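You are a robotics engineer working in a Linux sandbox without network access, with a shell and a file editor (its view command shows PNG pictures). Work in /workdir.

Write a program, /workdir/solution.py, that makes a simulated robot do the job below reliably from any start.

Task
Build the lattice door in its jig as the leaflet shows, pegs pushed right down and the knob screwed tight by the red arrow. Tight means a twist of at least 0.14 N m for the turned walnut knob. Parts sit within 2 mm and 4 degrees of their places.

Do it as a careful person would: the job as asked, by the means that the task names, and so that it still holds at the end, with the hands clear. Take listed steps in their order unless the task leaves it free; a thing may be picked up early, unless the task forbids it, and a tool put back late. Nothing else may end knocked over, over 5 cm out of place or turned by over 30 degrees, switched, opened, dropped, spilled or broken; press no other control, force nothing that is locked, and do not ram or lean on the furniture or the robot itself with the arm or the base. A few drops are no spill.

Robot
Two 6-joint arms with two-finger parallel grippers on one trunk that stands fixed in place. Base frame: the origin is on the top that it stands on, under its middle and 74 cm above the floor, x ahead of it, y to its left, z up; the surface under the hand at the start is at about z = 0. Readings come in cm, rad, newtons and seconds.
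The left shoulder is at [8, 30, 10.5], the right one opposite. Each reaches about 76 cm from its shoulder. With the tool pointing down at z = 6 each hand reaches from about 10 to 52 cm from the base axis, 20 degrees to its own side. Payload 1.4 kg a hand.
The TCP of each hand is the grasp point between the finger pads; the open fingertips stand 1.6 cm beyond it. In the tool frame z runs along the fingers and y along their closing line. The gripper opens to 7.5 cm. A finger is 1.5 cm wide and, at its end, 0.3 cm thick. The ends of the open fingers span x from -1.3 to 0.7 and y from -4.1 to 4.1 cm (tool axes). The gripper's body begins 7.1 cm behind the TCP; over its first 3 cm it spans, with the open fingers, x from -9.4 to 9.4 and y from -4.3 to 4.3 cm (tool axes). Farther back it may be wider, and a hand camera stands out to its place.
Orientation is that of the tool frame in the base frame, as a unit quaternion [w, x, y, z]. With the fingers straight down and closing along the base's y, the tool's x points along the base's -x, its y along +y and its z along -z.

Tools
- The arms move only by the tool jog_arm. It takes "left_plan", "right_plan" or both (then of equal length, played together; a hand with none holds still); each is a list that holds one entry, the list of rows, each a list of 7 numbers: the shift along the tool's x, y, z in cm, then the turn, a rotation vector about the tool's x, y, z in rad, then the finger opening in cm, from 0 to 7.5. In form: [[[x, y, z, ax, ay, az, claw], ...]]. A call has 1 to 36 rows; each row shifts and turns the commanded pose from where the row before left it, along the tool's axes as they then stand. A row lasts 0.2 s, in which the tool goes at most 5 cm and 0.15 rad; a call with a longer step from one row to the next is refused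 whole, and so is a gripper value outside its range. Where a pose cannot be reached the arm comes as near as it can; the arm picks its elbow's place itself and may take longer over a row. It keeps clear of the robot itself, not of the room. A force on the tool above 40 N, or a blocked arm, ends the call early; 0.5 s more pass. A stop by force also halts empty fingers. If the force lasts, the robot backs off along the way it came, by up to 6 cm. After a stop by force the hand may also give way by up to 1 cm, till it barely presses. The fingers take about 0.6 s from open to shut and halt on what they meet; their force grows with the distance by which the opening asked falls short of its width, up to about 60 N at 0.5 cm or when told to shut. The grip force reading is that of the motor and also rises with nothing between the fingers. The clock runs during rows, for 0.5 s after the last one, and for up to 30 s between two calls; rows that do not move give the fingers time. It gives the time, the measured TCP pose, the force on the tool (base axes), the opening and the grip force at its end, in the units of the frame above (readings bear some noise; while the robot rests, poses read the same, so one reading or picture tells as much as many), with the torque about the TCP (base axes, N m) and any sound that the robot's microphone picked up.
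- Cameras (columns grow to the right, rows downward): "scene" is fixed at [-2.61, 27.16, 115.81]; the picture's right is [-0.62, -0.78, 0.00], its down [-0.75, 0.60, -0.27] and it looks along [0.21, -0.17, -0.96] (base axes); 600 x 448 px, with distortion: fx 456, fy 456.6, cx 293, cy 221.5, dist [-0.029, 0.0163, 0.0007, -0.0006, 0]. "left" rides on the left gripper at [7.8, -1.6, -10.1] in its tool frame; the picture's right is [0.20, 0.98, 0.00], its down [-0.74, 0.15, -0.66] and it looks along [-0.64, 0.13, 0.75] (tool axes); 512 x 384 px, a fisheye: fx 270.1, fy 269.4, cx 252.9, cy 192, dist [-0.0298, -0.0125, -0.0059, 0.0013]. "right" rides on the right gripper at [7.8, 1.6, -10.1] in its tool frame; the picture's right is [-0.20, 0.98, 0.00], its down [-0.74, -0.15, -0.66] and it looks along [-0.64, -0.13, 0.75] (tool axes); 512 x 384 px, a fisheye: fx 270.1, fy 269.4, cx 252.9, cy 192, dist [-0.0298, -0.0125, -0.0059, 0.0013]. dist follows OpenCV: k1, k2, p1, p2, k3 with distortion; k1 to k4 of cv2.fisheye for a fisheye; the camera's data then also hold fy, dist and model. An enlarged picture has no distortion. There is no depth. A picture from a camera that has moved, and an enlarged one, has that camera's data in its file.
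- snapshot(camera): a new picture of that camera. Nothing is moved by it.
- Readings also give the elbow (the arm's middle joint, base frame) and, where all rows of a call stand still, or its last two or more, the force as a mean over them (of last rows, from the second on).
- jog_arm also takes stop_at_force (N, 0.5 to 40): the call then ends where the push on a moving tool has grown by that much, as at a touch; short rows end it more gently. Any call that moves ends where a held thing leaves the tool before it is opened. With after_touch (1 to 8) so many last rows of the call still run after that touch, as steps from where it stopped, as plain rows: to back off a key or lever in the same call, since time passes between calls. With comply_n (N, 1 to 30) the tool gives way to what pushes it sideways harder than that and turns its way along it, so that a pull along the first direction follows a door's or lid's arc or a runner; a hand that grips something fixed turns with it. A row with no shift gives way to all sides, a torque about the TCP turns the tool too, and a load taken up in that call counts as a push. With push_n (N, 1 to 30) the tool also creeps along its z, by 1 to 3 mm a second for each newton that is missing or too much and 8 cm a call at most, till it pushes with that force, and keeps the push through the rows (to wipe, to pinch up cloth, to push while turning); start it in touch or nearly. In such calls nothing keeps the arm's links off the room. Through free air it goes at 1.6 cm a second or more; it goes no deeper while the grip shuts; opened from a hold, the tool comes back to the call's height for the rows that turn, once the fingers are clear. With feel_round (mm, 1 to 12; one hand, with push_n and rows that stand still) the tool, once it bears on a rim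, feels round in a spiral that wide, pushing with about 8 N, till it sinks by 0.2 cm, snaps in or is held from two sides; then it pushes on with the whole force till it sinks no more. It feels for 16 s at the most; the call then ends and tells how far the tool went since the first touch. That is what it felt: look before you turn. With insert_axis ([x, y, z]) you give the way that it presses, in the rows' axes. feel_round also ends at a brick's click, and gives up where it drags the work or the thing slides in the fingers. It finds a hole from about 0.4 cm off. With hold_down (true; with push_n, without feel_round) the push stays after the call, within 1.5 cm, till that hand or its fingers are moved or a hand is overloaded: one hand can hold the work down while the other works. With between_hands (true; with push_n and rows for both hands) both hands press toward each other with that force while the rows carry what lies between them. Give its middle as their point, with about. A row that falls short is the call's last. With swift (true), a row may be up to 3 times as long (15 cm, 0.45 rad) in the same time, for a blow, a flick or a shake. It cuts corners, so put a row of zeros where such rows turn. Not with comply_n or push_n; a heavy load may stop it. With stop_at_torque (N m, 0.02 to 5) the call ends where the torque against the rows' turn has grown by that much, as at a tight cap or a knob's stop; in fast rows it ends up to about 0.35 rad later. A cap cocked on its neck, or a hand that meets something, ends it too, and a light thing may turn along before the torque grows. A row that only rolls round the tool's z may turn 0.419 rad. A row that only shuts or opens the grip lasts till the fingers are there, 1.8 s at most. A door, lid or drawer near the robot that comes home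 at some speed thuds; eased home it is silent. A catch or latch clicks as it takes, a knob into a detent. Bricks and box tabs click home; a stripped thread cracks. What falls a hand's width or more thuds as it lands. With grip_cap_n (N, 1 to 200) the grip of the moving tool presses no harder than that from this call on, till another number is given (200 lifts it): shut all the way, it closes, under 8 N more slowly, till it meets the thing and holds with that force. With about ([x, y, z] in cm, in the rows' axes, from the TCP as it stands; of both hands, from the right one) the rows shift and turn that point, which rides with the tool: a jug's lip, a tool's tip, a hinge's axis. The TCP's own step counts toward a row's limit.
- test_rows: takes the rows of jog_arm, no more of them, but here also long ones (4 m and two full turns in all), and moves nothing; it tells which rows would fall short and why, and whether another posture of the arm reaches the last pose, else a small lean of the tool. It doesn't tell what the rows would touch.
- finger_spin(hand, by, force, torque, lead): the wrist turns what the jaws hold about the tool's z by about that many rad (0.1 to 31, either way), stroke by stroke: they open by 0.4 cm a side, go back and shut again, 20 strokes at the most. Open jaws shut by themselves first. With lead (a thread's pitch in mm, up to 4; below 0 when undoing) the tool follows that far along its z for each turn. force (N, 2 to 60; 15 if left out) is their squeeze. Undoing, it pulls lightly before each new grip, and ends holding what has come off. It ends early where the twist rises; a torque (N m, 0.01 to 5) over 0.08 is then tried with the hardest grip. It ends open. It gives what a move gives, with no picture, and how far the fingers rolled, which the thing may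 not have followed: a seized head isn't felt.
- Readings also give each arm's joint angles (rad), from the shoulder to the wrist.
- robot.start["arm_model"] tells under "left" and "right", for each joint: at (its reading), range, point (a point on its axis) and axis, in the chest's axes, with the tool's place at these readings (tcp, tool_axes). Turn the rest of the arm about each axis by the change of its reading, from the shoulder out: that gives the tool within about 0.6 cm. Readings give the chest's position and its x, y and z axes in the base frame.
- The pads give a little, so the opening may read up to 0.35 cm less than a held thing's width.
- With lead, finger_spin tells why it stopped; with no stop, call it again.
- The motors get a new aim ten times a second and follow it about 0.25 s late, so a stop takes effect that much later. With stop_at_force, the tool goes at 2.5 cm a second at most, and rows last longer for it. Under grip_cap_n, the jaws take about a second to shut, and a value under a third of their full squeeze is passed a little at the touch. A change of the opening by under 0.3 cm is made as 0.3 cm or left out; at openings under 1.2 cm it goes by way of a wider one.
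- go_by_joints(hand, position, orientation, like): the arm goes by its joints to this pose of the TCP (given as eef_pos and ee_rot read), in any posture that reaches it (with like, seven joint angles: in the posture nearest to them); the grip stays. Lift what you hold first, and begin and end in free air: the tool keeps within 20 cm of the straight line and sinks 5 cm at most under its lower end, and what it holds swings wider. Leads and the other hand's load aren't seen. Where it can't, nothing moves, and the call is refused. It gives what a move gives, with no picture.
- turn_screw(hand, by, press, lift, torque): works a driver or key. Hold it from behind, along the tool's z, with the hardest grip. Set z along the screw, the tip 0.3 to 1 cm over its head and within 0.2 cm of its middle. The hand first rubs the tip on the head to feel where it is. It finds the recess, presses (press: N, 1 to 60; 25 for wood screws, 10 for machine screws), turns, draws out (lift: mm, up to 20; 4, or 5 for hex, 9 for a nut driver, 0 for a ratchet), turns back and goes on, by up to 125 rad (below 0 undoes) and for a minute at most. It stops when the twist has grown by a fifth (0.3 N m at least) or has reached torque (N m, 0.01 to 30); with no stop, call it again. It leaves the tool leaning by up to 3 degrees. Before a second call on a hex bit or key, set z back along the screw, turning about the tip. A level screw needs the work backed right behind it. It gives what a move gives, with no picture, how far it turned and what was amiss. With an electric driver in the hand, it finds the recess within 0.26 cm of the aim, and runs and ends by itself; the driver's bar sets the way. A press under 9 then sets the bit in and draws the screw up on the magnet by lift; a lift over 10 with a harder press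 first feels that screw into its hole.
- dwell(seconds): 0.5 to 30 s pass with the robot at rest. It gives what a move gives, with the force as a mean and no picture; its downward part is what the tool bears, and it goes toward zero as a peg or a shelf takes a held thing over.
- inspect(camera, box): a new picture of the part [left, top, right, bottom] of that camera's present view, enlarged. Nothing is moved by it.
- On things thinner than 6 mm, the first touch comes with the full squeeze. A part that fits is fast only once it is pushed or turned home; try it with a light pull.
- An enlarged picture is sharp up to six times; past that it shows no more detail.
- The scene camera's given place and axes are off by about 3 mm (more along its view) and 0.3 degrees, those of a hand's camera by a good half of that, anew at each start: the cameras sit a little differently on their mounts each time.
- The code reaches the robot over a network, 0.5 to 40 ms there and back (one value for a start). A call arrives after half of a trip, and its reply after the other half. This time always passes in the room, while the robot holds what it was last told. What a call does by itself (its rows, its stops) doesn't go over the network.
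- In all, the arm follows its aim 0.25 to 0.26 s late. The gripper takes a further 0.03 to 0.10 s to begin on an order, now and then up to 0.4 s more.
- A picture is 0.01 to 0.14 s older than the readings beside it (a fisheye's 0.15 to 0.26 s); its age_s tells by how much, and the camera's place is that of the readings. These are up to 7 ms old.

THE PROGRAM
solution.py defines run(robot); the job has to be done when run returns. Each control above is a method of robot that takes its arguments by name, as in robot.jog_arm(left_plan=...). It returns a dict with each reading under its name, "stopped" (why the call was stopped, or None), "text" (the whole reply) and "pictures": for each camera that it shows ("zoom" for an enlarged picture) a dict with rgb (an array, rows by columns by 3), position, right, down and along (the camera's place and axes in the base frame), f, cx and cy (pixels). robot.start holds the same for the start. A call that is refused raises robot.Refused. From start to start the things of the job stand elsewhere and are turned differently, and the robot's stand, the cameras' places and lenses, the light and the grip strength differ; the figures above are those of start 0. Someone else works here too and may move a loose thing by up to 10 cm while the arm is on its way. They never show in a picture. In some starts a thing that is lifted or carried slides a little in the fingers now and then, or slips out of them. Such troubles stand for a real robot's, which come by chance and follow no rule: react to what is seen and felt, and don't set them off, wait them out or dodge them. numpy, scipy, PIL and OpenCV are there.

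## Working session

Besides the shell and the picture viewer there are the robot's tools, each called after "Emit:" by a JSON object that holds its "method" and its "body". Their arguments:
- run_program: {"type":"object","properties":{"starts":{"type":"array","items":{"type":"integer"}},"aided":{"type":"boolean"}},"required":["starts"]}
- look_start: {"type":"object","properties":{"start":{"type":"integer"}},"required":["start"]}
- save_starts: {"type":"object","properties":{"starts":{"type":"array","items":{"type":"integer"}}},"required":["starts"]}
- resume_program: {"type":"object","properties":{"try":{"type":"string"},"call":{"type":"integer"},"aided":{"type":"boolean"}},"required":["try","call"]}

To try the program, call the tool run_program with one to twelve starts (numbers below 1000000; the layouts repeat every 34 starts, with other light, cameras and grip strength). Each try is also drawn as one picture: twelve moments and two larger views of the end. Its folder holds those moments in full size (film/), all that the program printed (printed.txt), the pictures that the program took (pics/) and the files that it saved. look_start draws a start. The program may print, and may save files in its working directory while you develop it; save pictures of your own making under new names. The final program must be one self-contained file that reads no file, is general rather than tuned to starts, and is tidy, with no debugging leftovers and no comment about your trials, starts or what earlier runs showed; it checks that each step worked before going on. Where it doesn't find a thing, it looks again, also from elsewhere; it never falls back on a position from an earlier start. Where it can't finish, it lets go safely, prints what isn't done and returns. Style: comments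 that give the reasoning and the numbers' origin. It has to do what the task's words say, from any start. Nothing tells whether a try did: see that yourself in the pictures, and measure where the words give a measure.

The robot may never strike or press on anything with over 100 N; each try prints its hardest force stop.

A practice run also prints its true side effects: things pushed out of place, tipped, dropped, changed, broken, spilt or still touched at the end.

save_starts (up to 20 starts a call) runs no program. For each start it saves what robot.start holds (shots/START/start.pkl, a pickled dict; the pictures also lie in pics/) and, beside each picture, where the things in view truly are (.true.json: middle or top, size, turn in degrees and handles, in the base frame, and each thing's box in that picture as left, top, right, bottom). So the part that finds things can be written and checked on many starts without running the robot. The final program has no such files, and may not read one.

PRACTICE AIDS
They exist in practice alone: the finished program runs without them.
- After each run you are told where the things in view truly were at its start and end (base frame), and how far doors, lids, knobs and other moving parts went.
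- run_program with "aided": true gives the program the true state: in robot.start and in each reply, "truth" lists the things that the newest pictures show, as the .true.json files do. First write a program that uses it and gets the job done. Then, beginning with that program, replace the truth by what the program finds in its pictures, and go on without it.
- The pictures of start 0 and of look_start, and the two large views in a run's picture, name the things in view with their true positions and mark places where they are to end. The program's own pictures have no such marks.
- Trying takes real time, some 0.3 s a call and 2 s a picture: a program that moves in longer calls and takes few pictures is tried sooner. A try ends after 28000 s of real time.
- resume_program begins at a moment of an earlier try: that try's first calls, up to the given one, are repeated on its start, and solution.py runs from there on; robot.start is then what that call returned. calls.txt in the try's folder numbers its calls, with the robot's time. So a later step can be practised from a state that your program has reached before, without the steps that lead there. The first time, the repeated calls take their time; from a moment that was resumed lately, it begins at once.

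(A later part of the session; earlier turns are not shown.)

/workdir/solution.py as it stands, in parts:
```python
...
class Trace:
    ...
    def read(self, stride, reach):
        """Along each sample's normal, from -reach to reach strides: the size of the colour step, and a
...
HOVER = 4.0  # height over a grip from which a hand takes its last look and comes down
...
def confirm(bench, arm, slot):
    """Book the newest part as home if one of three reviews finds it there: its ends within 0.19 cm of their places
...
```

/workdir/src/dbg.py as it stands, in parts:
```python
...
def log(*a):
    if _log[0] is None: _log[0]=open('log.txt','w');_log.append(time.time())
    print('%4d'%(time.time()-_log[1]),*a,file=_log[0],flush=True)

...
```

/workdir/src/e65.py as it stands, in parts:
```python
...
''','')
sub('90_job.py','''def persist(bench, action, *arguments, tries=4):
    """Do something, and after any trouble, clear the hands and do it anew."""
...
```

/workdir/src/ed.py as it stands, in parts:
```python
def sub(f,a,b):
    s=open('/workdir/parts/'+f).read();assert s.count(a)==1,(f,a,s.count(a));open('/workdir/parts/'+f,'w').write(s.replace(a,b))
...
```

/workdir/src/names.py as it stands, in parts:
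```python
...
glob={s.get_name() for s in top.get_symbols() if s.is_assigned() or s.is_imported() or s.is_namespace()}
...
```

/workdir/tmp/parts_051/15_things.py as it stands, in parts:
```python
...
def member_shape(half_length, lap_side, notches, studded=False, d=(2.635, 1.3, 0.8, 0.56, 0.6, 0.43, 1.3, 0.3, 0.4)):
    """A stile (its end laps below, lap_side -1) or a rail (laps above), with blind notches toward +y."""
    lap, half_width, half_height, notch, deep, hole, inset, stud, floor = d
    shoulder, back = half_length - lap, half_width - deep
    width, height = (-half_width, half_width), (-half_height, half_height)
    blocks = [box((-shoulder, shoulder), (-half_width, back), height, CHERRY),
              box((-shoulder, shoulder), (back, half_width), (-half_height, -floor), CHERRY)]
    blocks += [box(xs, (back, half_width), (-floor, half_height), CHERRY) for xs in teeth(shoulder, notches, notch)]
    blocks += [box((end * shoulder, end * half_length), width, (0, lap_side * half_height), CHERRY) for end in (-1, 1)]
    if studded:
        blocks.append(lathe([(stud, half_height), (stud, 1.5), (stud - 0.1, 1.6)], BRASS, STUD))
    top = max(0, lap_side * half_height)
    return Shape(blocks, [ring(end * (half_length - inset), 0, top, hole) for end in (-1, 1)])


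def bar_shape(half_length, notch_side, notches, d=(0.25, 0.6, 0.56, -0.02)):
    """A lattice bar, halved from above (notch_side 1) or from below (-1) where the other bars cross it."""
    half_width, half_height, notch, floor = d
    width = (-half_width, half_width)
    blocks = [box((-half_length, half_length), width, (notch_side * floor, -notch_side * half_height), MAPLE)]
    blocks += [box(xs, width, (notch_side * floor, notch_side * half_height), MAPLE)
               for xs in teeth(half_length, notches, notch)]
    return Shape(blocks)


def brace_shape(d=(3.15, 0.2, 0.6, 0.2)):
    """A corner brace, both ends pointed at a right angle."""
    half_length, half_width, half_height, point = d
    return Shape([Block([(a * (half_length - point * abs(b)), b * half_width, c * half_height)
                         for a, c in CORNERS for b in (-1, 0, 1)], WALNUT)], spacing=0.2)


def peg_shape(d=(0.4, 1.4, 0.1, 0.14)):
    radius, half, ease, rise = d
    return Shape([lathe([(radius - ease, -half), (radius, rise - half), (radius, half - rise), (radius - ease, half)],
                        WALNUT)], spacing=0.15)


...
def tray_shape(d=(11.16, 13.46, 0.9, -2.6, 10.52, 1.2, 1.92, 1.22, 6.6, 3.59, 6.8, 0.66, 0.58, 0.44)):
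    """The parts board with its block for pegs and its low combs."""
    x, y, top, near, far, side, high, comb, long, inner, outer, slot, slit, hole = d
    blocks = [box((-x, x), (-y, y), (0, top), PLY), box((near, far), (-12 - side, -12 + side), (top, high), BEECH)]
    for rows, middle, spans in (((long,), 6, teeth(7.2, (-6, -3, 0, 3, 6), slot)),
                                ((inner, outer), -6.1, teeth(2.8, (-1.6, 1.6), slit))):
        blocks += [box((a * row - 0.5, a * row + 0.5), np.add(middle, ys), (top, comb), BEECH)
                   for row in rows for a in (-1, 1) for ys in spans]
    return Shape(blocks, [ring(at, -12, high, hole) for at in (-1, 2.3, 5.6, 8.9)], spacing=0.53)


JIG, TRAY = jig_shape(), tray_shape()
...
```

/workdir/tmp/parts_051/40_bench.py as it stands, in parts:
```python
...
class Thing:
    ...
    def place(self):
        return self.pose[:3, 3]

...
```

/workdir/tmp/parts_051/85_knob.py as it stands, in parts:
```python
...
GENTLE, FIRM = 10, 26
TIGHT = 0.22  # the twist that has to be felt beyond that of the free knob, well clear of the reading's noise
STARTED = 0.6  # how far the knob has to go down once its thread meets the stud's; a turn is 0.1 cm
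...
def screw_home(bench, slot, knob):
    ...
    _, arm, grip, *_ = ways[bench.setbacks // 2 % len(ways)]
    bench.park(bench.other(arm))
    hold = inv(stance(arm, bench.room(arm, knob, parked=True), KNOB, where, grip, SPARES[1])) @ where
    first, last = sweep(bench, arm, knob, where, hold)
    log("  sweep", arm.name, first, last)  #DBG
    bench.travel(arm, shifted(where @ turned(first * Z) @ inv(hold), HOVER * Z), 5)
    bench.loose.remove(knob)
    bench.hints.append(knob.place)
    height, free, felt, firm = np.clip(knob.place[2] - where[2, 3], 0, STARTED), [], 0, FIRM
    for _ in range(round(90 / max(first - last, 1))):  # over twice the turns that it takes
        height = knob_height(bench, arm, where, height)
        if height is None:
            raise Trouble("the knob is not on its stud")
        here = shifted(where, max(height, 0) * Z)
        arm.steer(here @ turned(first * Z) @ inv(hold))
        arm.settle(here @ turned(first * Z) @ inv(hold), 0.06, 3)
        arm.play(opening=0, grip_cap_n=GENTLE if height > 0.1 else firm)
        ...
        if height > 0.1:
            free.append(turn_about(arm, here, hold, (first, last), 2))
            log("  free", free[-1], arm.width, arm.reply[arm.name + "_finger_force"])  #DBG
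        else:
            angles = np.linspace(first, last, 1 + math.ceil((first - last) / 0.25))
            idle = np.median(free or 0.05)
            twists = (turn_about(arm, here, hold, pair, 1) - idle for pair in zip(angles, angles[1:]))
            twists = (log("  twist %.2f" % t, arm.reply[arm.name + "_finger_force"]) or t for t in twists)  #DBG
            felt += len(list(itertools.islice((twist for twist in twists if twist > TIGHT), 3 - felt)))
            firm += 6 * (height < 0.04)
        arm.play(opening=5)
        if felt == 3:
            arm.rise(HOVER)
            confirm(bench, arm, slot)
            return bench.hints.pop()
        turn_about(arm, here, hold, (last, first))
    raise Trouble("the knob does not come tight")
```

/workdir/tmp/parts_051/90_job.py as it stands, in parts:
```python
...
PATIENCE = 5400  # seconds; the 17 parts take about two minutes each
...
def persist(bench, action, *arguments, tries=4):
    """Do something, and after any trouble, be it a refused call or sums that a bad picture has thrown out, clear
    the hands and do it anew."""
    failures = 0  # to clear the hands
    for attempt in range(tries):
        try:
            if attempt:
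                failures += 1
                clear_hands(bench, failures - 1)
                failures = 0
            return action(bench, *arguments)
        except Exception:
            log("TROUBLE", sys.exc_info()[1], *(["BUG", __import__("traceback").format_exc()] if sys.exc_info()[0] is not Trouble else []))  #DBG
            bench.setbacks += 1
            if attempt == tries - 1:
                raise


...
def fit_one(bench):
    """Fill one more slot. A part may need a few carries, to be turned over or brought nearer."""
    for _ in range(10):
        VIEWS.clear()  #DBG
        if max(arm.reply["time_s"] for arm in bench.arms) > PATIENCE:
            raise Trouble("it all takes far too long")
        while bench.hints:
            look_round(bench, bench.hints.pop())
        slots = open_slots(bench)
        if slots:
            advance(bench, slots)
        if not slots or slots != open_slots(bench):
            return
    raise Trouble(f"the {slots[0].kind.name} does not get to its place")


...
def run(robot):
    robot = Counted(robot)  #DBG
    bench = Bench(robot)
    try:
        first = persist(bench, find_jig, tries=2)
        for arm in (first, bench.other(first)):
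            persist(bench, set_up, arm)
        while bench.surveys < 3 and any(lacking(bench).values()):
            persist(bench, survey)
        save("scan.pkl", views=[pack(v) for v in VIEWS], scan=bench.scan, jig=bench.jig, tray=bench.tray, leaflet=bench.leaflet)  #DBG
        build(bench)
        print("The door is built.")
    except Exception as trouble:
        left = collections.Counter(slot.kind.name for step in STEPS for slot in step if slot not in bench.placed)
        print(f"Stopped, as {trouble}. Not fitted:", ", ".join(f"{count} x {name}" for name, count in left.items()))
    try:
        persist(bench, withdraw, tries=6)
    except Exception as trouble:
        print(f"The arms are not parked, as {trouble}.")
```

```bash
cd /workdir; cat > tmp/edit52.py <<'E'
exec(open('/workdir/src/ed.py').read())
import re
f='15_things.py'
print(open('/workdir/src/ed.py').read())
E
python3 tmp/edit52.py; grep -n -i -E "trial|earlier run|practice|debug|start [0-9]|starts\b|\bruns?\b|tried|was seen|were seen" solution.py | cut -c1-170; grep -n "d=(" parts/*.py | cut -c1-150; grep -n "print(" solution.py
```

```text
def sub(f,a,b):
    s=open('/workdir/parts/'+f).read();assert s.count(a)==1,(f,a,s.count(a));open('/workdir/parts/'+f,'w').write(s.replace(a,b))
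def between(f,a,z,b):
    s=open('/workdir/parts/'+f).read();assert s.count(a)==1,(f,a,s.count(a));i=s.index(a);j=s.index(z,i+1) if z else len(s);open('/workdir/parts/'+f,'w').write(s[:i]+b+s[j:])

163:        # An edge that lies within the union, or on a face that runs on into the next block, does not show.
739:    """Spheres along the upper arm, the forearm, which starts 6 cm above the elbow, and the wrist with its motor."""
1483:    run = max(np.split(ordered, np.flatnonzero(np.diff(ordered) > 1.5) + 1), key=len)
1484:    inside &= (along >= run[0]) & (along <= run[-1])
1486:    middle += ((run[0] + run[-1]) / 2 - along[inside].mean()) * rot(angles[angle] * Z)[:, 0]
1487:    return middle, angles[angle], run[-1] - run[0] + 0.2, inside
1701:            tried = [(*weigh(view, kind, where, doubt, others), kind) for kind, where in guesses(kinds, ground, *strip)]
1702:            tried.sort(key=lambda entry: -entry[0])
1703:            for (evidence, where, kind), other in itertools.product(tried[:4], views):
1802:    starts = [where @ pose(along * X) for along in np.arange(-1.5, 1.6, 0.25)]
1804:    fits = [match(views, [(kind.shape, start)], start, doubt, others) for start in starts]
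1805:    found = [(fit.score, fit.motion @ start) for fit, start in zip(fits, starts) if fit.sound and ends_show(kind, fit)]
2049:    either end, that bring it where it can be taken. The walls all run along the jig's axes."""
2107:    the part on. With more effort, more grips and tighter places are tried."""
2368:        # On its slope, a leaning corner runs to the wall by itself; the far end must not follow it over the rim.
2535:    """Run the knob down its stud with a gentle grip, and once it is seen to be down, turn it with a firm one till
2727:def run(robot):
parts/15_things.py:26:def member_shape(half_length, lap_side, notches, studded=False, d=(2.635, 1.3, 0.8, 0.56, 0.6, 0.43, 1.3, 0.3, 0.4)):
parts/15_things.py:41:def bar_shape(half_length, notch_side, notches, d=(0.25, 0.6, 0.56, -0.02)):
parts/15_things.py:51:def brace_shape(d=(3.15, 0.2, 0.6, 0.2)):
parts/15_things.py:58:def peg_shape(d=(0.4, 1.4, 0.1, 0.14)):
parts/15_things.py:69:def tray_shape(d=(11.16, 13.46, 0.9, -2.6, 10.52, 1.2, 1.92, 1.22, 6.6, 3.59, 6.8, 0.66, 0.58, 0.44)):
parts/50_survey.py:369:def find_strips(bench, views, middle=(0, 0, 0), radius=200, doubted=()):
2736:        print("The door is built.")
2739:        print(f"Stopped, as {trouble}. Not fitted:", ", ".join(f"{count} x {name}" for name, count in left.items()))
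2743:        print(f"The arms are not parked, as {trouble}.")
```

```bash
cd /workdir; grep -v '#DBG' parts/40_bench.py; grep -v '#DBG' parts/70_plan.py
```

```text
# --------------------------------------------------------------------------------------------- the bench

# The bench's top about the jig, which is screwed to its middle. Walls stand behind its far and left edges.
BENCH_X, BENCH_Y = (-37, 39), (-59, 59)


class Thing:
    """A part that has been seen, and the evidence with which it was made out."""

    def __init__(self, kind, where, evidence=0.0):
        self.kind, self.pose, self.evidence = kind, where, evidence

    @property
    def place(self):
        return self.pose[:3, 3]

    def boxes(self):
        stud = [(self.pose @ pose(STUD), (0.3, 0.3, 0.4))] if self.kind is STUDDED else []
        return [(self.pose, self.kind.half)] + stud


def block_boxes(shape, where):
    return [(where @ pose((b.corners.max(axis=0) + b.corners.min(axis=0)) / 2), np.ptp(b.corners, axis=0) / 2)
            for b in shape.blocks]


def distance_between(spheres, others):
    return (cdist(spheres[:, :3], others[:, :3]) - spheres[:, 3:] - others[:, 3]).min()


class Room:
    """Boxes, each a (pose, half sizes), and spheres that an arm has to keep off."""

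    def __init__(self, boxes, spheres=np.zeros((0, 4))):
        self.back = np.array([inv(where)[:3] for where, _ in boxes], np.float32)
        self.halves, self.spheres = np.array([half for _, half in boxes], np.float32)[..., None], spheres

    def clearance(self, spheres):
        local = np.abs(self.back[..., :3] @ spheres[:, :3].T.astype(np.float32) + self.back[..., 3:]) - self.halves
        distance = np.sqrt(np.sum(np.maximum(local, 0) ** 2, axis=1)) + np.minimum(local.max(axis=1), 0)
        least = (distance - spheres[:, 3]).min()
        if len(self.spheres):
            least = min(least, distance_between(self.spheres, spheres))
        return float(least)

    def heights(self, points):
        """The height of the boxes' tops over these points, each box taken as if it were level."""
        heights = np.zeros(len(points))
        for back, half in zip(self.back, self.halves[..., 0]):
            middle, up = -back[:, :3].T @ back[:, 3], np.abs(back[:, 2])
            near = np.flatnonzero(np.abs(points[:, :2] - middle[:2]).max(axis=1) < np.linalg.norm(half))
            local = (points[near, :2] - middle[:2]) @ back[:, :2].T
            near = near[np.all((np.abs(local) <= half) | (up > 0.7), axis=1)]
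            heights[near] = np.maximum(heights[near], middle[2] + up @ half)
        return heights


def framing(arm, tool, points):
    """What it costs to have these points low in the picture, where the fingers are, or beyond its rim."""
    local = apply(inv(tool @ arm.mount), points)
    flat = local[:, :2] / local[:, 2:]
    return 0.6 * flat[:, 1].mean() + 3 * np.maximum(np.abs(flat - (0, -0.8)) - (0.85, 0.6), 0).max()


class Bench:
    """What is known to stand where, and the ways of the arms among it."""

    def __init__(self, robot):
        self.robot, self.arms = robot, [Arm(robot, "right"), Arm(robot, "left")]
        self.jig = self.tray = self.leaflet = None
        self.loose, self.placed = [], {}
        self.hints, self.surveys = [], 0  # places that need another look, and how often all was looked over
        self.misses = []  # the place and the tool's pose wherever taking or putting down has failed
        self.setbacks = 0  # troubles since the last part went in
        self.rng = np.random.default_rng(0)

    def other(self, arm):
        return self.arms[arm is self.arms[0]]

    def fixtures(self, combs=True):
        """The boxes of all that a loose part may rest on."""
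        boxes = [(pose(-5 * Z), (300, 300, 5))]
        if self.jig is not None:
            boxes += block_boxes(JIG, self.jig)
        if self.tray is not None:
            boxes += block_boxes(TRAY, self.tray)[:None if combs else 2]
        return boxes + [b for thing in self.placed.values() for b in thing.boxes()]

    def bodies(self, margin):
        """What is fixed or built in, as it blocks a view."""
        shapes = [(JIG, self.jig)] + [(thing.kind.shape, thing.pose) for thing in self.placed.values()]
        return [(shape, where, margin) for shape, where in shapes + [(TRAY, self.tray)] if where is not None]

    def parts(self):
        """All the parts, as they block a view."""
        return [(thing.kind.shape, thing.pose, 0.1) for thing in (*self.loose, *self.placed.values())]

    def failures(self, place, within):
        """The poses in which a hand has failed near a place."""
        return [tool for at, tool in self.misses if np.linalg.norm(at - place) < within]

    def room(self, arm, without=None, parked=False):
        """All that this arm has to keep off, but for one thing; the other arm as it stands, or once parked."""
        boxes = self.fixtures() + [b for thing in self.loose if thing is not without for b in thing.boxes()]
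        feet = [a.foot * [1, 1, 0] for a in self.arms]
        for foot in feet:
            boxes += [(pose(foot), (4.4, 4.4, 16)), (pose(foot), (4, 10.5, 0.7))]
        pole = pose(np.mean(feet, axis=0) - [8, 1, 0])  # it stands between the arms on a round foot and slants back
        boxes += [(pole, (5.3, 5.3, 5)), (shifted(pole, -1.5 * X), (5, 4.5, 60))]
        if self.jig is None:
            boxes += [(pose(100 * X), (50, 300, 35)), (pose(89 * Y), (300, 50, 300))]  # keep near the middle
        else:
            boxes += [(self.jig @ pose((BENCH_X[1] + 52) * X), (50, 300, 300)),
                      (self.jig @ pose((BENCH_Y[1] + 51.5) * Y), (300, 50, 300))]
            # Till the leaflet is found, it may be anywhere behind the jig.
            boxes.append(self.leaflet or (self.jig @ pose((37, 5, 0)), (20, 40, 35)))
        other = self.other(arm)
        return Room(boxes, other.spheres(self.home(other) if parked else other.q) + [0, 0, 0, 0.5])

    def route(self, arm, end, room):
        """Postures from here to the end between which the way is free: straight, lifted or drawn in, or else
        along two trees of random postures that are grown from both ends till they meet."""
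        start = inverse(arm.base, arm.aim)
        needed = min(1.2, *(room.clearance(arm.spheres(q)) - 0.3 for q in (start, end)))

        def free(a, b):
            count = math.ceil(np.abs(b - a) @ [45, 45, 35, 20, 20, 12] / 2.5) + 1
            return all(room.clearance(arm.spheres(q)) > needed for q in np.linspace(a, b, count))

        def candidates():
            yield from [[]] + [[lifted((start + end) / 2, by)] for by in (0.1, 0.25)]
            yield from ([lifted(start, by), lifted(end, by)] for by in (0.12, 0.3))
            yield from ([folded(start)], [folded(end)], [folded(start), folded(end)])
            yield [lifted(start, 0.2), folded(start), folded(end), lifted(end, 0.2)]
            trees = [[start]], [[end]]
            for _ in range(250):
                via = self.rng.dirichlet((1, 1, 1)) @ [start, end, folded(start)]
                via += self.rng.normal(0, [0.4, 0.25, 0.25, 0.2, 0.2, 0.5])
                ways = [min(tree, key=lambda way: np.abs(way[-1] - via).sum()) for tree in trees]
                joined = [slack(via) > 0.1 and free(via, way[-1]) for way in ways]
                if all(joined):
                    yield ways[0][1:] + [via] + ways[1][:0:-1]
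                else:
                    for tree, way in itertools.compress(zip(trees, ways), joined):
                        tree.append(way + [via])

        ways = ([start, *way, end] for way in candidates())
        for postures in itertools.islice((way for way in ways if all(map(free, way, way[1:]))), 16):
            objection = arm.objection(postures, arm.opening)
            if not objection:
                return postures
            if "no clear posture" in objection:
                arm.refusals += [end] * ("body" in objection)
                break
        raise Trouble(f"there is no free way for the {arm.name} arm")

    def travel(self, arm, goal, opening=None):
        """Take the tool through free air to a true pose, with the other arm out of the way."""
        self.park(self.other(arm))
        arm.swing(self.route(arm, inverse(arm.base, arm.aim_for(goal)), self.room(arm)), opening)

    def home(self, arm):
        """Folded, and turned outward if the jig lies on this arm's side, where there is room for that."""
        outward = self.jig is not None and arm.side * self.jig[1, 3] > 0
        return FOLDED + outward * arm.side * 0.8 * np.eye(6)[0]

    def park(self, arm):
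        if np.abs(arm.q - self.home(arm)).max() > 0.1:
            arm.swing(self.route(arm, self.home(arm), self.room(arm)))

    def vantages(self, arm, points, distance, side=Z):
        """Poses of the tool, with their postures, in which the camera has some points about that far off.
        Views from near the given side that have all points clear of the hand and the arm come first."""
        found, points = [], np.reshape(points, (-1, 3))
        for yaw, lean, cant, row in itertools.product(np.arange(12) * math.pi / 6, np.arange(-0.4, 0.81, 0.2),
                                                      (-0.5, -0.25, 0, 0.25, 0.5), (-0.65, -0.35)):
            sight = arm.mount[:3, :3] @ unit(np.array([0, row, 1]))
            axes = rot(yaw * Z) @ DOWN @ rot(-lean * Y) @ rot(cant * X)
            tool = pose(points.mean(axis=0) - axes @ (arm.mount[:3, 3] + distance * sight), axes)
            q = arm.reach(tool, 0.1) if tool[2, 3] > 7 else None
            if q is not None:
                cost = 2 * math.acos(min(1.0, -side @ axes @ sight)) + 0.12 * np.abs(q - arm.q).sum()
                cost += framing(arm, tool, points)
                if np.linalg.norm(points - arm.foot, axis=1).min() < 25:
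                    cost += 4 * shaded(apply(tool, arm.mount[:3, 3]), points, arm.trunk(q)).mean()
                found.append((cost, tool, q))
        return [entry[1:] for entry in sorted(found, key=lambda entry: entry[0])]

    def go_to_one(self, arm, choices, shun=None):
        """Go to the first of these vantages that is free: with the other arm parked, or else clear of the spheres
        through which it is going to move."""
        if shun is None:
            self.park(self.other(arm))
        room = self.room(arm)
        for tool, q in choices:
            spheres = arm.spheres(q)
            if room.clearance(spheres) > 2 and (shun is None or distance_between(spheres, shun) > 3.5):
                try:
                    postures = self.route(arm, inverse(arm.base, arm.aim_for(tool)), room)
                except Trouble:
                    continue
                arm.swing(postures)
                return True
        return False

    def view(self, arm, points=None):
        """A picture in which the arms count as blocking."""
        view, other = arm.look(points), self.other(arm)
        balls = other.spheres(other.q, loaded=False)
        view.balls = np.vstack([balls[balls[:, 3] > 1.5] + [0, 0, 0, 0.5], other.trunk(other.q), arm.trunk(arm.q)])
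        view.blockers += other.bodies()
        return view


# ------------------------------------------------------------------------------------------------ planning

# One carry: an arm takes the part with a grip, opening by a spare, and leaves it at a target (None: its slot).
# With a relay, which is a pose in the air and a grip, the other hand takes the part over on the way.
Carry = collections.namedtuple("Carry", "cost arm grip spare target relay", defaults=(None, None, None))
Shove = collections.namedtuple("Shove", "cost arm tools")


def slot_pose(bench, slot):
    """Where a part has to go so as to meet the earlier parts as they lie: a least-squares shift and turn."""
    rows, values = list(np.diag([0.05, 0.05, 0.5])), [0, 0, 0]
    for guide, x, y, axes in slot.guides:
        point = np.array([x, y, BOARD + 1.2])
        moved = apply(inv(bench.jig) @ bench.placed[guide].pose @ inv(guide.pose), point) - point
        lever = np.cross(Z, point - slot.pose[:3, 3])
        for k in map("xy".index, axes):
            rows.append([k == 0, k == 1, lever[k]])
            values.append(moved[k])
    x, y, turn = np.linalg.lstsq(np.array(rows, float), values, rcond=None)[0]
    return bench.jig @ pose(slot.pose[:3, 3] + (x, y, 0), rot(turn * Z) @ slot.pose[:3, :3])


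def crowding(room, tool, opening, margin):
    """What it costs that a hand lacks this margin beside its fingers, and a little below them."""
    return 10 * max(-room.clearance(carried(tool, hand_spheres(opening)) + [0, 0, 0.25, margin]) - 0.03, 0)


def wariness(bench, tool, failed):
    """After setbacks, chance has a say, and poses like those that have failed cost more, so that the same mistake
    is not made again and again."""
    likeness = (math.exp(-np.sum(np.divide(gap(tool, old), (2, 0.3)) ** 2)) for old in failed)
    return bench.rng.uniform(0, 0.6) * min(bench.setbacks, 4) + len(failed) + 1.5 * sum(likeness)


def ways_to_take(bench, thing, where):
    """All the grips that either arm can have on a loose part at this pose, the best first."""
    found, failed, place = [], bench.failures(where[:3, 3], 2), where[:3, 3]
    for grips in (thing.kind.grips, thing.kind.last_resorts):
        for arm in bench.arms if len(failed) > 1 or all(carry.cost > 3.5 for carry in found) else ():
            room = bench.room(arm, thing, parked=True)
            for grip in grips:
                tools = ((spare, stance(arm, room, thing.kind, where, grip, spare)) for spare in SPARES)
                spare, tool = next((pair for pair in tools if pair[1] is not None), (0, None))
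                if spare:
                    cost = grip.cost + SPARES.index(spare) ** 2 + wariness(bench, tool, failed)
                    cost += crowding(room, tool, grip.width + spare, 0.25)  # the hand comes down up to 0.2 cm off
                    sight_line = np.outer(np.arange(1, 6), unit(apply(raised(tool, 2), arm.mount[:3, 3]) - place))
                    cost += 2 * (room.clearance(np.column_stack([place + sight_line, np.zeros(5)])) < 0)
                    found.append(Carry(cost, arm, grip, spare))
    return sorted(found, key=lambda carry: carry.cost)


def passable(arm, room, tools):
    """Whether the shut hand can go through these poses."""
    postures = [arm.reach(tool, 0.1) for tool in tools]
    return all(q is not None and room.clearance(arm.spheres(q, 0, False)) > -0.05 for q in postures)


def pushes(bench, thing, rear, length):
    """The ways to push a part that far from its rear end, whose frame has x along the push. The fingertips come
    down behind it, if need be a little aside, and then close in till a wall stops them. They should push with a
    finger's broad outer face rather than with their narrow edges."""
    failed = bench.failures(thing.place, 2)
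    for arm in bench.arms:
        rooms = [bench.room(arm, without, parked=True) for without in (None, thing)]
        for quarter, lean, cant in itertools.product(range(4), LEANS, (-0.4, -0.2, 0, 0.2, 0.4)):
            behind = pose(-1.2 * X, rot(quarter * math.pi / 2 * Z) @ rot(cant * X)) @ fingers_at(lean, 0, 0)
            for aside in (0, 0.7, -0.7):
                # The push is a little longer than the part's way, as the fingers trail by a centimetre.
                start, end = (rear @ shifted(behind, (x, aside, 0)) for x in (0, length + 1.8))
                if (crowding(rooms[0], start, 0, 0.2) == 0 and passable(arm, rooms[0], [raised(start, HOVER), start])
                        and passable(arm, rooms[1], line(start, end, 1.5))):
                    cost = 2 * math.hypot(lean, cant) + 1.5 * (quarter % 2 == 0) + wariness(bench, start, failed)
                    tools = [start, rear @ behind, rear @ shifted(behind, (length + 1.8) * X)]
                    yield Shove(cost + len(failed), arm, inv(thing.pose) @ np.array(tools))
                    break


def ways_to_shove(bench, thing):
    """A part that lies against a wall leaves no room for a finger beside it. These are the shortest pushes, from
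    either end, that bring it where it can be taken. The walls all run along the jig's axes."""
    yaw = heading((inv(bench.jig) @ axis_frame(thing.kind, thing.pose))[:3, 0])
    square = round(yaw / (math.pi / 2)) * math.pi / 2
    for way in (0, math.pi):
        frame = pose(thing.place, bench.jig[:3, :3] @ rot((way + (square if abs(yaw - square) < 0.2 else yaw)) * Z))
        corners = apply(inv(frame) @ thing.pose, thing.kind.half * list(itertools.product((-1, 1), repeat=3)))
        xs, ys, zs = corners[corners[:, 0].argsort()[:4]].T
        rear = frame @ pose((xs.min(), ys.mean(), zs.min() + 0.25 * np.ptp(zs)))
        for length in range(4, 17, 2):
            takes = ways_to_take(bench, thing, shifted(thing.pose, (length - 1) * frame[:3, 0]))
            if takes and takes[0].cost < 3.2:
                for push in sorted(pushes(bench, thing, rear, length), key=lambda push: push.cost)[:8]:
                    if all(push.arm.allowed(push.arm.reach(tool, -1)) for tool in thing.pose @ push.tools):
                        yield push._replace(cost=3 + push.cost + 0.1 * length)
                break


def ways_to_fit(bench, slot, without):
    """All the grips with which either arm can put a part in its slot, the best first, once a loose part is gone.
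    They come from above, and to be spun, the knob has to stand right on the tool's axis."""
    found, where = [], slot_pose(bench, slot)
    grips = [grip for grip in slot.kind.grips if grip.tool[2, 2] < (-0.999 if slot.kind is KNOB else -0.8)]
    for arm in bench.arms:
        room = bench.room(arm, without, parked=True)
        across = 0.06 * max(0, 3 - arm.side * where[1, 3])  # on the other hand's side, that hand cannot look on
        for grip in grips:
            tool = stance(arm, room, slot.kind, where, grip, SPARES[1])
            if tool is not None:
                low = tool[2, 2] > -0.9  # fingers that lean far reach over the parts beside the slot
                found.append(Carry(grip.cost + across + low + crowding(room, tool, grip.width, 0.45), arm, grip))
    return sorted(found, key=lambda carry: carry.cost)


def free_places(bench, thing, rest, arms, margin):
    """Poses in this rest on the bare mat, with a margin free all round; those handiest for the arms first."""
    kind, room = thing.kind, bench.room(arms[0], thing, parked=True)
    room.halves[0] = 0  # the mat itself is no obstacle, but any place where a hand has failed is
    room.spheres = np.vstack([room.spheres] + [(*place, 1) for place, _ in bench.misses])
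    spots = bench_map(bench, min(margin + 0.5, 3)).points * [1, 1, 0]
    away = np.max([np.abs(np.linalg.norm(spots - arm.foot * [1, 1, 0], axis=1) - 33) for arm in arms], axis=0)
    for spot in spots[np.argsort(away + 0.02 * np.linalg.norm(spots - thing.place, axis=1))[:np.sum(away < 20)]]:
        for yaw in np.arange(1 if kind.round and abs(rest[2, 2]) > 0.9 else 16) * math.pi / 8:
            where = pose(spot, rot(yaw * Z)) @ rest
            spheres = carried(where, kind.spheres) + [0, 0, 0, margin]
            on_bench = np.all(np.abs(apply(inv(bench.jig), spheres[:, :3])[:, :2]) < np.array([27, BENCH_Y[1] - 6]))
            if on_bench and room.clearance(spheres) > 0:
                yield where


def suits(kind, rest, grip):
    """Whether the hand comes from above and clears the mat when it has this grip on a part in this rest."""
    tools = rest @ kind.twins @ (grip.after or grip).tool
    tool = tools[tools[:, 2, 2].argmin()]
    return tool[2, 2] < STEEP and (carried(tool, hand_spheres(grip.width)) @ [0, 0, 1, -1]).min() > -0.05


def by_way_of_mat(bench, thing, rest, firsts, seconds, effort):
    """The best carry with one of the first grips to a free place, from which one of the second grips can take
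    the part on. With more effort, more grips and tighter places are tried."""
    kind, rooms = thing.kind, {arm: bench.room(arm, thing, parked=True) for arm in bench.arms}
    options, margin = [], 1.3 if effort > 1 else 5 if kind.round else 2.5  # round parts may roll or fall over

    def works(carry, where):
        return stance(carry.arm, rooms[carry.arm], kind, where, carry.grip.after or carry.grip, SPARES[0]) is not None

    for arms in itertools.product(bench.arms, repeat=2):
        lists = [list(itertools.islice((c for c in carries if c.arm is arm and suits(kind, rest, c.grip)), 4 * effort))
                 for arm, carries in zip(arms, (firsts, seconds))]
        places = free_places(bench, thing, rest, arms, margin) if all(lists) else ()
        for where in itertools.islice(places, 150 * effort):
            ends = (next((carry for carry in carries if works(carry, where)), None) for carries in lists)
            ends = list(itertools.takewhile(bool, ends))
            if len(ends) == 2:
                options.append(ends[0]._replace(cost=1.5 + 0.3 * ends[0].cost + ends[1].cost, target=where))
                break
    return min(options, key=lambda carry: carry.cost, default=None)


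def meeting(bench, thing, carry):
    """A relay in which the other hand gets a long part a quarter turn nearer to its top. The part is rolled
    by 45 degrees, so that each hand comes from its own side."""
    kind, giver, taker, held = thing.kind, carry.arm, bench.other(carry.arm), carry.grip.after or carry.grip
    rooms, options = [bench.room(arm, thing, parked=True) for arm in (giver, taker)], []
    grips = [grip for grip in kind.grips if abs(grip.tool[0, 2]) < 0.01
             and kind.turns_left(pose(axes=DOWN) @ inv(grip.tool)) == kind.turns_left(thing.pose) - 1]
    for x, yaw, roll in itertools.product((30, 36), np.arange(12) * math.pi / 6, (-math.pi / 4, math.pi / 4)):
        where = pose((x, 0, 13), rot(yaw * Z) @ rot(roll * X)) @ kind.rest_of(thing.pose)
        first = stance(giver, rooms[0], kind, where, held, SPARES[0])
        if first is not None and giver.side * first[1, 2] < -0.4:
            rooms[1].spheres = giver.spheres(giver.reach(first), held.width, False) + [0, 0, 0, 0.6]
            for grip in grips:
                second = stance(taker, rooms[1], kind, where, grip, SPARES[0])
                if second is not None:
                    ease = min(slack(arm.reach(tool @ pose(-back * Z), -1)) for back in (0, HOVER + 1)
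                               for arm, tool in ((giver, first), (taker, second)))
                    options += [(grip.cost - 3 * ease, where, grip)] * bool(ease > 0.1)
                    break
    return min(options, key=lambda option: option[0], default=())[1:]


def any_way(bench, kind):
    return [Carry(grip.cost, arm, grip) for grip in kind.grips for arm in bench.arms]


def detour(bench, thing, takes, fits, effort):
    """A carry that leaves a part handier for its slot, and a quarter turn nearer to upright if it is not."""
    kind, turns, anyhow = thing.kind, thing.kind.turns_left(thing.pose), any_way(bench, thing.kind)
    onward, stubborn = fits if turns < 2 else anyhow, turns and len(bench.failures(thing.place, 2)) > 2
    for rest in (rest for rest in kind.rests if kind.turns_left(rest) == max(turns - 1, 0)):
        if kind.round or not turns:
            carry = None if stubborn else by_way_of_mat(bench, thing, rest, takes, onward, effort)
            if carry or not turns:
                return carry
            anyhow = [carry for carry in anyhow if suits(kind, rest, carry.grip)]
            break
        for carry in () if stubborn else takes[:12 * effort]:
            relay = meeting(bench, thing, carry)
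            relayed = relay and [Carry(0, bench.other(carry.arm), relay[1])]
            last = relayed and by_way_of_mat(bench, thing, rest, relayed, onward, effort)
            if last:
                return carry._replace(cost=carry.cost + last.cost, target=last.target, relay=relay)
    # It cannot be turned from where it lies, so it is first brought to a better place.
    return by_way_of_mat(bench, thing, kind.rest_of(thing.pose), takes, anyhow, effort) if effort > 1 else None


def plan(bench, takes, slot, effort):
    """The best next carry that brings a part on its way to a slot, and that part; or nothing. takes has the ways
    to take each of the parts that will do."""
    things = list(takes)
    fits = ways_to_fit(bench, slot, things[0] if len(things) == 1 else None)
    extra = {(carry.arm, id(carry.grip)): carry.cost - carry.grip.cost for carry in fits}
    options = [(carry._replace(cost=carry.cost + extra[carry.arm, id(carry.grip)]), thing)
               for thing in things for carry in takes[thing] if (carry.arm, id(carry.grip)) in extra]
    bother = {thing: takes[thing][0].cost + 3 * slot.kind.turns_left(thing.pose) for thing in things if takes[thing]}
    for thing in sorted(bother, key=bother.get):
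        if fits and all(carry.target is None and carry.cost > fits[0].cost + 1.5 for carry, _ in options):
            carry = detour(bench, thing, takes[thing], fits, effort)
            options += [(carry, thing)] if carry else []
    return min(options, key=lambda option: option[0].cost, default=())
```

```bash
cd /workdir; cp solution.py tmp/final_051.py; cat > tmp/edit52.py <<'E'
exec(open('/workdir/src/ed.py').read())
f='15_things.py'
sub(f,'studded=False, d=(2.635, 1.3, 0.8, 0.56, 0.6, 0.43, 1.3, 0.3, 0.4)):','studded=False):')
sub(f,'''    lap, half_width, half_height, notch, deep, hole, inset, stud, floor = d
''','''    lap, half_width, half_height = 2.635, 1.3, 0.8
    notch, deep, floor = 0.56, 0.6, 0.4  # a notch's width and depth, and how far its floor lies below the middle
    hole, inset, stud = 0.43, 1.3, 0.3  # a peg hole's radius and its distance from the end, and the stud's radius
''')
sub(f,'notches, d=(0.25, 0.6, 0.56, -0.02)):','notches):')
sub(f,'half_width, half_height, notch, floor = d','half_width, half_height, notch, floor = 0.25, 0.6, 0.56, -0.02')
sub(f,'def brace_shape(d=(3.15, 0.2, 0.6, 0.2)):','def brace_shape():')
sub(f,'half_length, half_width, half_height, point = d','half_length, half_width, half_height, point = 3.15, 0.2, 0.6, 0.2')
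sub(f,'''def peg_shape(d=(0.4, 1.4, 0.1, 0.14)):
    radius, half, ease, rise = d''','''def peg_shape():
    """A round peg, chamfered at both ends."""
    radius, half, ease, rise = 0.4, 1.4, 0.1, 0.14''')
sub(f,'def tray_shape(d=(11.16, 13.46, 0.9, -2.6, 10.52, 1.2, 1.92, 1.22, 6.6, 3.59, 6.8, 0.66, 0.58, 0.44)):','def tray_shape():')
sub(f,'''    x, y, top, near, far, side, high, comb, long, inner, outer, slot, slit, hole = d
''','''    x, y, top = 11.16, 13.46, 0.9  # the board
    near, far, side, high, hole = -2.6, 10.52, 1.2, 1.92, 0.44  # the block
    comb, long, inner, outer, slot, slit = 1.22, 6.6, 3.59, 6.8, 0.66, 0.58  # the combs' height, places and gaps
''')
f='90_job.py'
sub(f,'''        except Exception:
            log("TROUBLE"''','''        except Exception as trouble:
            print(f"Setback at {bench.clock:.0f} s: {trouble}.")
            log("TROUBLE"''')
sub(f,'if max(arm.reply["time_s"] for arm in bench.arms) > PATIENCE:','if bench.clock > PATIENCE:')
sub('40_bench.py','''    def other(self, arm):''','''    @property
    def clock(self):
        return max(arm.reply["time_s"] for arm in self.arms)

    def other(self, arm):''')
f='85_knob.py'
sub(f,'height, free, felt, firm = np.clip(knob.place[2] - where[2, 3], 0, STARTED), [], 0, FIRM','height, free, felt, firm = np.clip(knob.place[2] - where[2, 3], 0, STARTED), [], [], FIRM')
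sub(f,'felt += len(list(itertools.islice((twist for twist in twists if twist > TIGHT), 3 - felt)))','felt += itertools.islice((value for value in twists if value > TIGHT), 3 - len(felt))')
sub(f,'''        if felt == 3:
            arm.rise(HOVER)
            confirm(bench, arm, slot)
''','''        if len(felt) == 3:
            arm.rise(HOVER)
            confirm(bench, arm, slot)
            print(f"The knob is down and took a twist of {min(felt):.2f} N m.")
''')
E
python3 tmp/edit52.py && python3 build.py final && python3 src/names.py && diff tmp/final_051.py solution.py; cat > tmp/cmp.py <<'E'
import importlib.util, numpy as np
def load(p,n):
    s=importlib.util.spec_from_file_location(n,p); m=importlib.util.module_from_spec(s); s.loader.exec_module(m); return m
a,b=load('/workdir/tmp/final_051.py','a'),load('/workdir/solution.py','b')
print(all(np.array_equal(x.shape.rows,y.shape.rows) for x,y in zip(a.KINDS,b.KINDS)), np.array_equal(a.TRAY.rows,b.TRAY.rows), np.array_equal(a.JIG.rows,b.JIG.rows))
E
python3 tmp/cmp.py; grep -n "time_s" shots/0/* 2>/dev/null | head -2; python3 -c "
import pickle,glob
s=pickle.load(open(sorted(glob.glob('/workdir/shots/*/start.pkl'))[0],'rb')); print(s['time_s'])"
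```

```text
unused globals {'MAT', 'finger_shape'}
unused attrs set() unused methods {'__init__'}
lines 2754 long 0 120
214c214
< def member_shape(half_length, lap_side, notches, studded=False, d=(2.635, 1.3, 0.8, 0.56, 0.6, 0.43, 1.3, 0.3, 0.4)):
---
> def member_shape(half_length, lap_side, notches, studded=False):
216c216,218
<     lap, half_width, half_height, notch, deep, hole, inset, stud, floor = d
---
>     lap, half_width, half_height = 2.635, 1.3, 0.8
>     notch, deep, floor = 0.56, 0.6, 0.4  # a notch's width and depth, and how far its floor lies below the middle
>     hole, inset, stud = 0.43, 1.3, 0.3  # a peg hole's radius and its distance from the end, and the stud's radius
229c231
< def bar_shape(half_length, notch_side, notches, d=(0.25, 0.6, 0.56, -0.02)):
---
> def bar_shape(half_length, notch_side, notches):
231c233
<     half_width, half_height, notch, floor = d
---
>     half_width, half_height, notch, floor = 0.25, 0.6, 0.56, -0.02
239c241
< def brace_shape(d=(3.15, 0.2, 0.6, 0.2)):
---
> def brace_shape():
241c243
<     half_length, half_width, half_height, point = d
---
>     half_length, half_width, half_height, point = 3.15, 0.2, 0.6, 0.2
246,247c248,250
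< def peg_shape(d=(0.4, 1.4, 0.1, 0.14)):
<     radius, half, ease, rise = d
---
> def peg_shape():
>     """A round peg, chamfered at both ends."""
>     radius, half, ease, rise = 0.4, 1.4, 0.1, 0.14
257c260
< def tray_shape(d=(11.16, 13.46, 0.9, -2.6, 10.52, 1.2, 1.92, 1.22, 6.6, 3.59, 6.8, 0.66, 0.58, 0.44)):
---
> def tray_shape():
259c262,264
<     x, y, top, near, far, side, high, comb, long, inner, outer, slot, slit, hole = d
---
>     x, y, top = 11.16, 13.46, 0.9  # the board
>     near, far, side, high, hole = -2.6, 10.52, 1.2, 1.92, 0.44  # the block
>     comb, long, inner, outer, slot, slit = 1.22, 6.6, 3.59, 6.8, 0.66, 0.58  # the combs' height, places and gaps
1110a1116,1119
>     @property
>     def clock(self):
>         return max(arm.reply["time_s"] for arm in self.arms)
> 
2547c2556
<     height, free, felt, firm = np.clip(knob.place[2] - where[2, 3], 0, STARTED), [], 0, FIRM
---
>     height, free, felt, firm = np.clip(knob.place[2] - where[2, 3], 0, STARTED), [], [], FIRM
2564c2573
<             felt += len(list(itertools.islice((twist for twist in twists if twist > TIGHT), 3 - felt)))
---
>             felt += itertools.islice((value for value in twists if value > TIGHT), 3 - len(felt))
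2567c2576
<         if felt == 3:
---
>         if len(felt) == 3:
2569a2579
>             print(f"The knob is down and took a twist of {min(felt):.2f} N m.")
2685c2695,2696
<         except Exception:
---
>         except Exception as trouble:
>             print(f"Setback at {bench.clock:.0f} s: {trouble}.")
2699c2710
<         if max(arm.reply["time_s"] for arm in bench.arms) > PATIENCE:
---
>         if bench.clock > PATIENCE:
True True True
0.0
```

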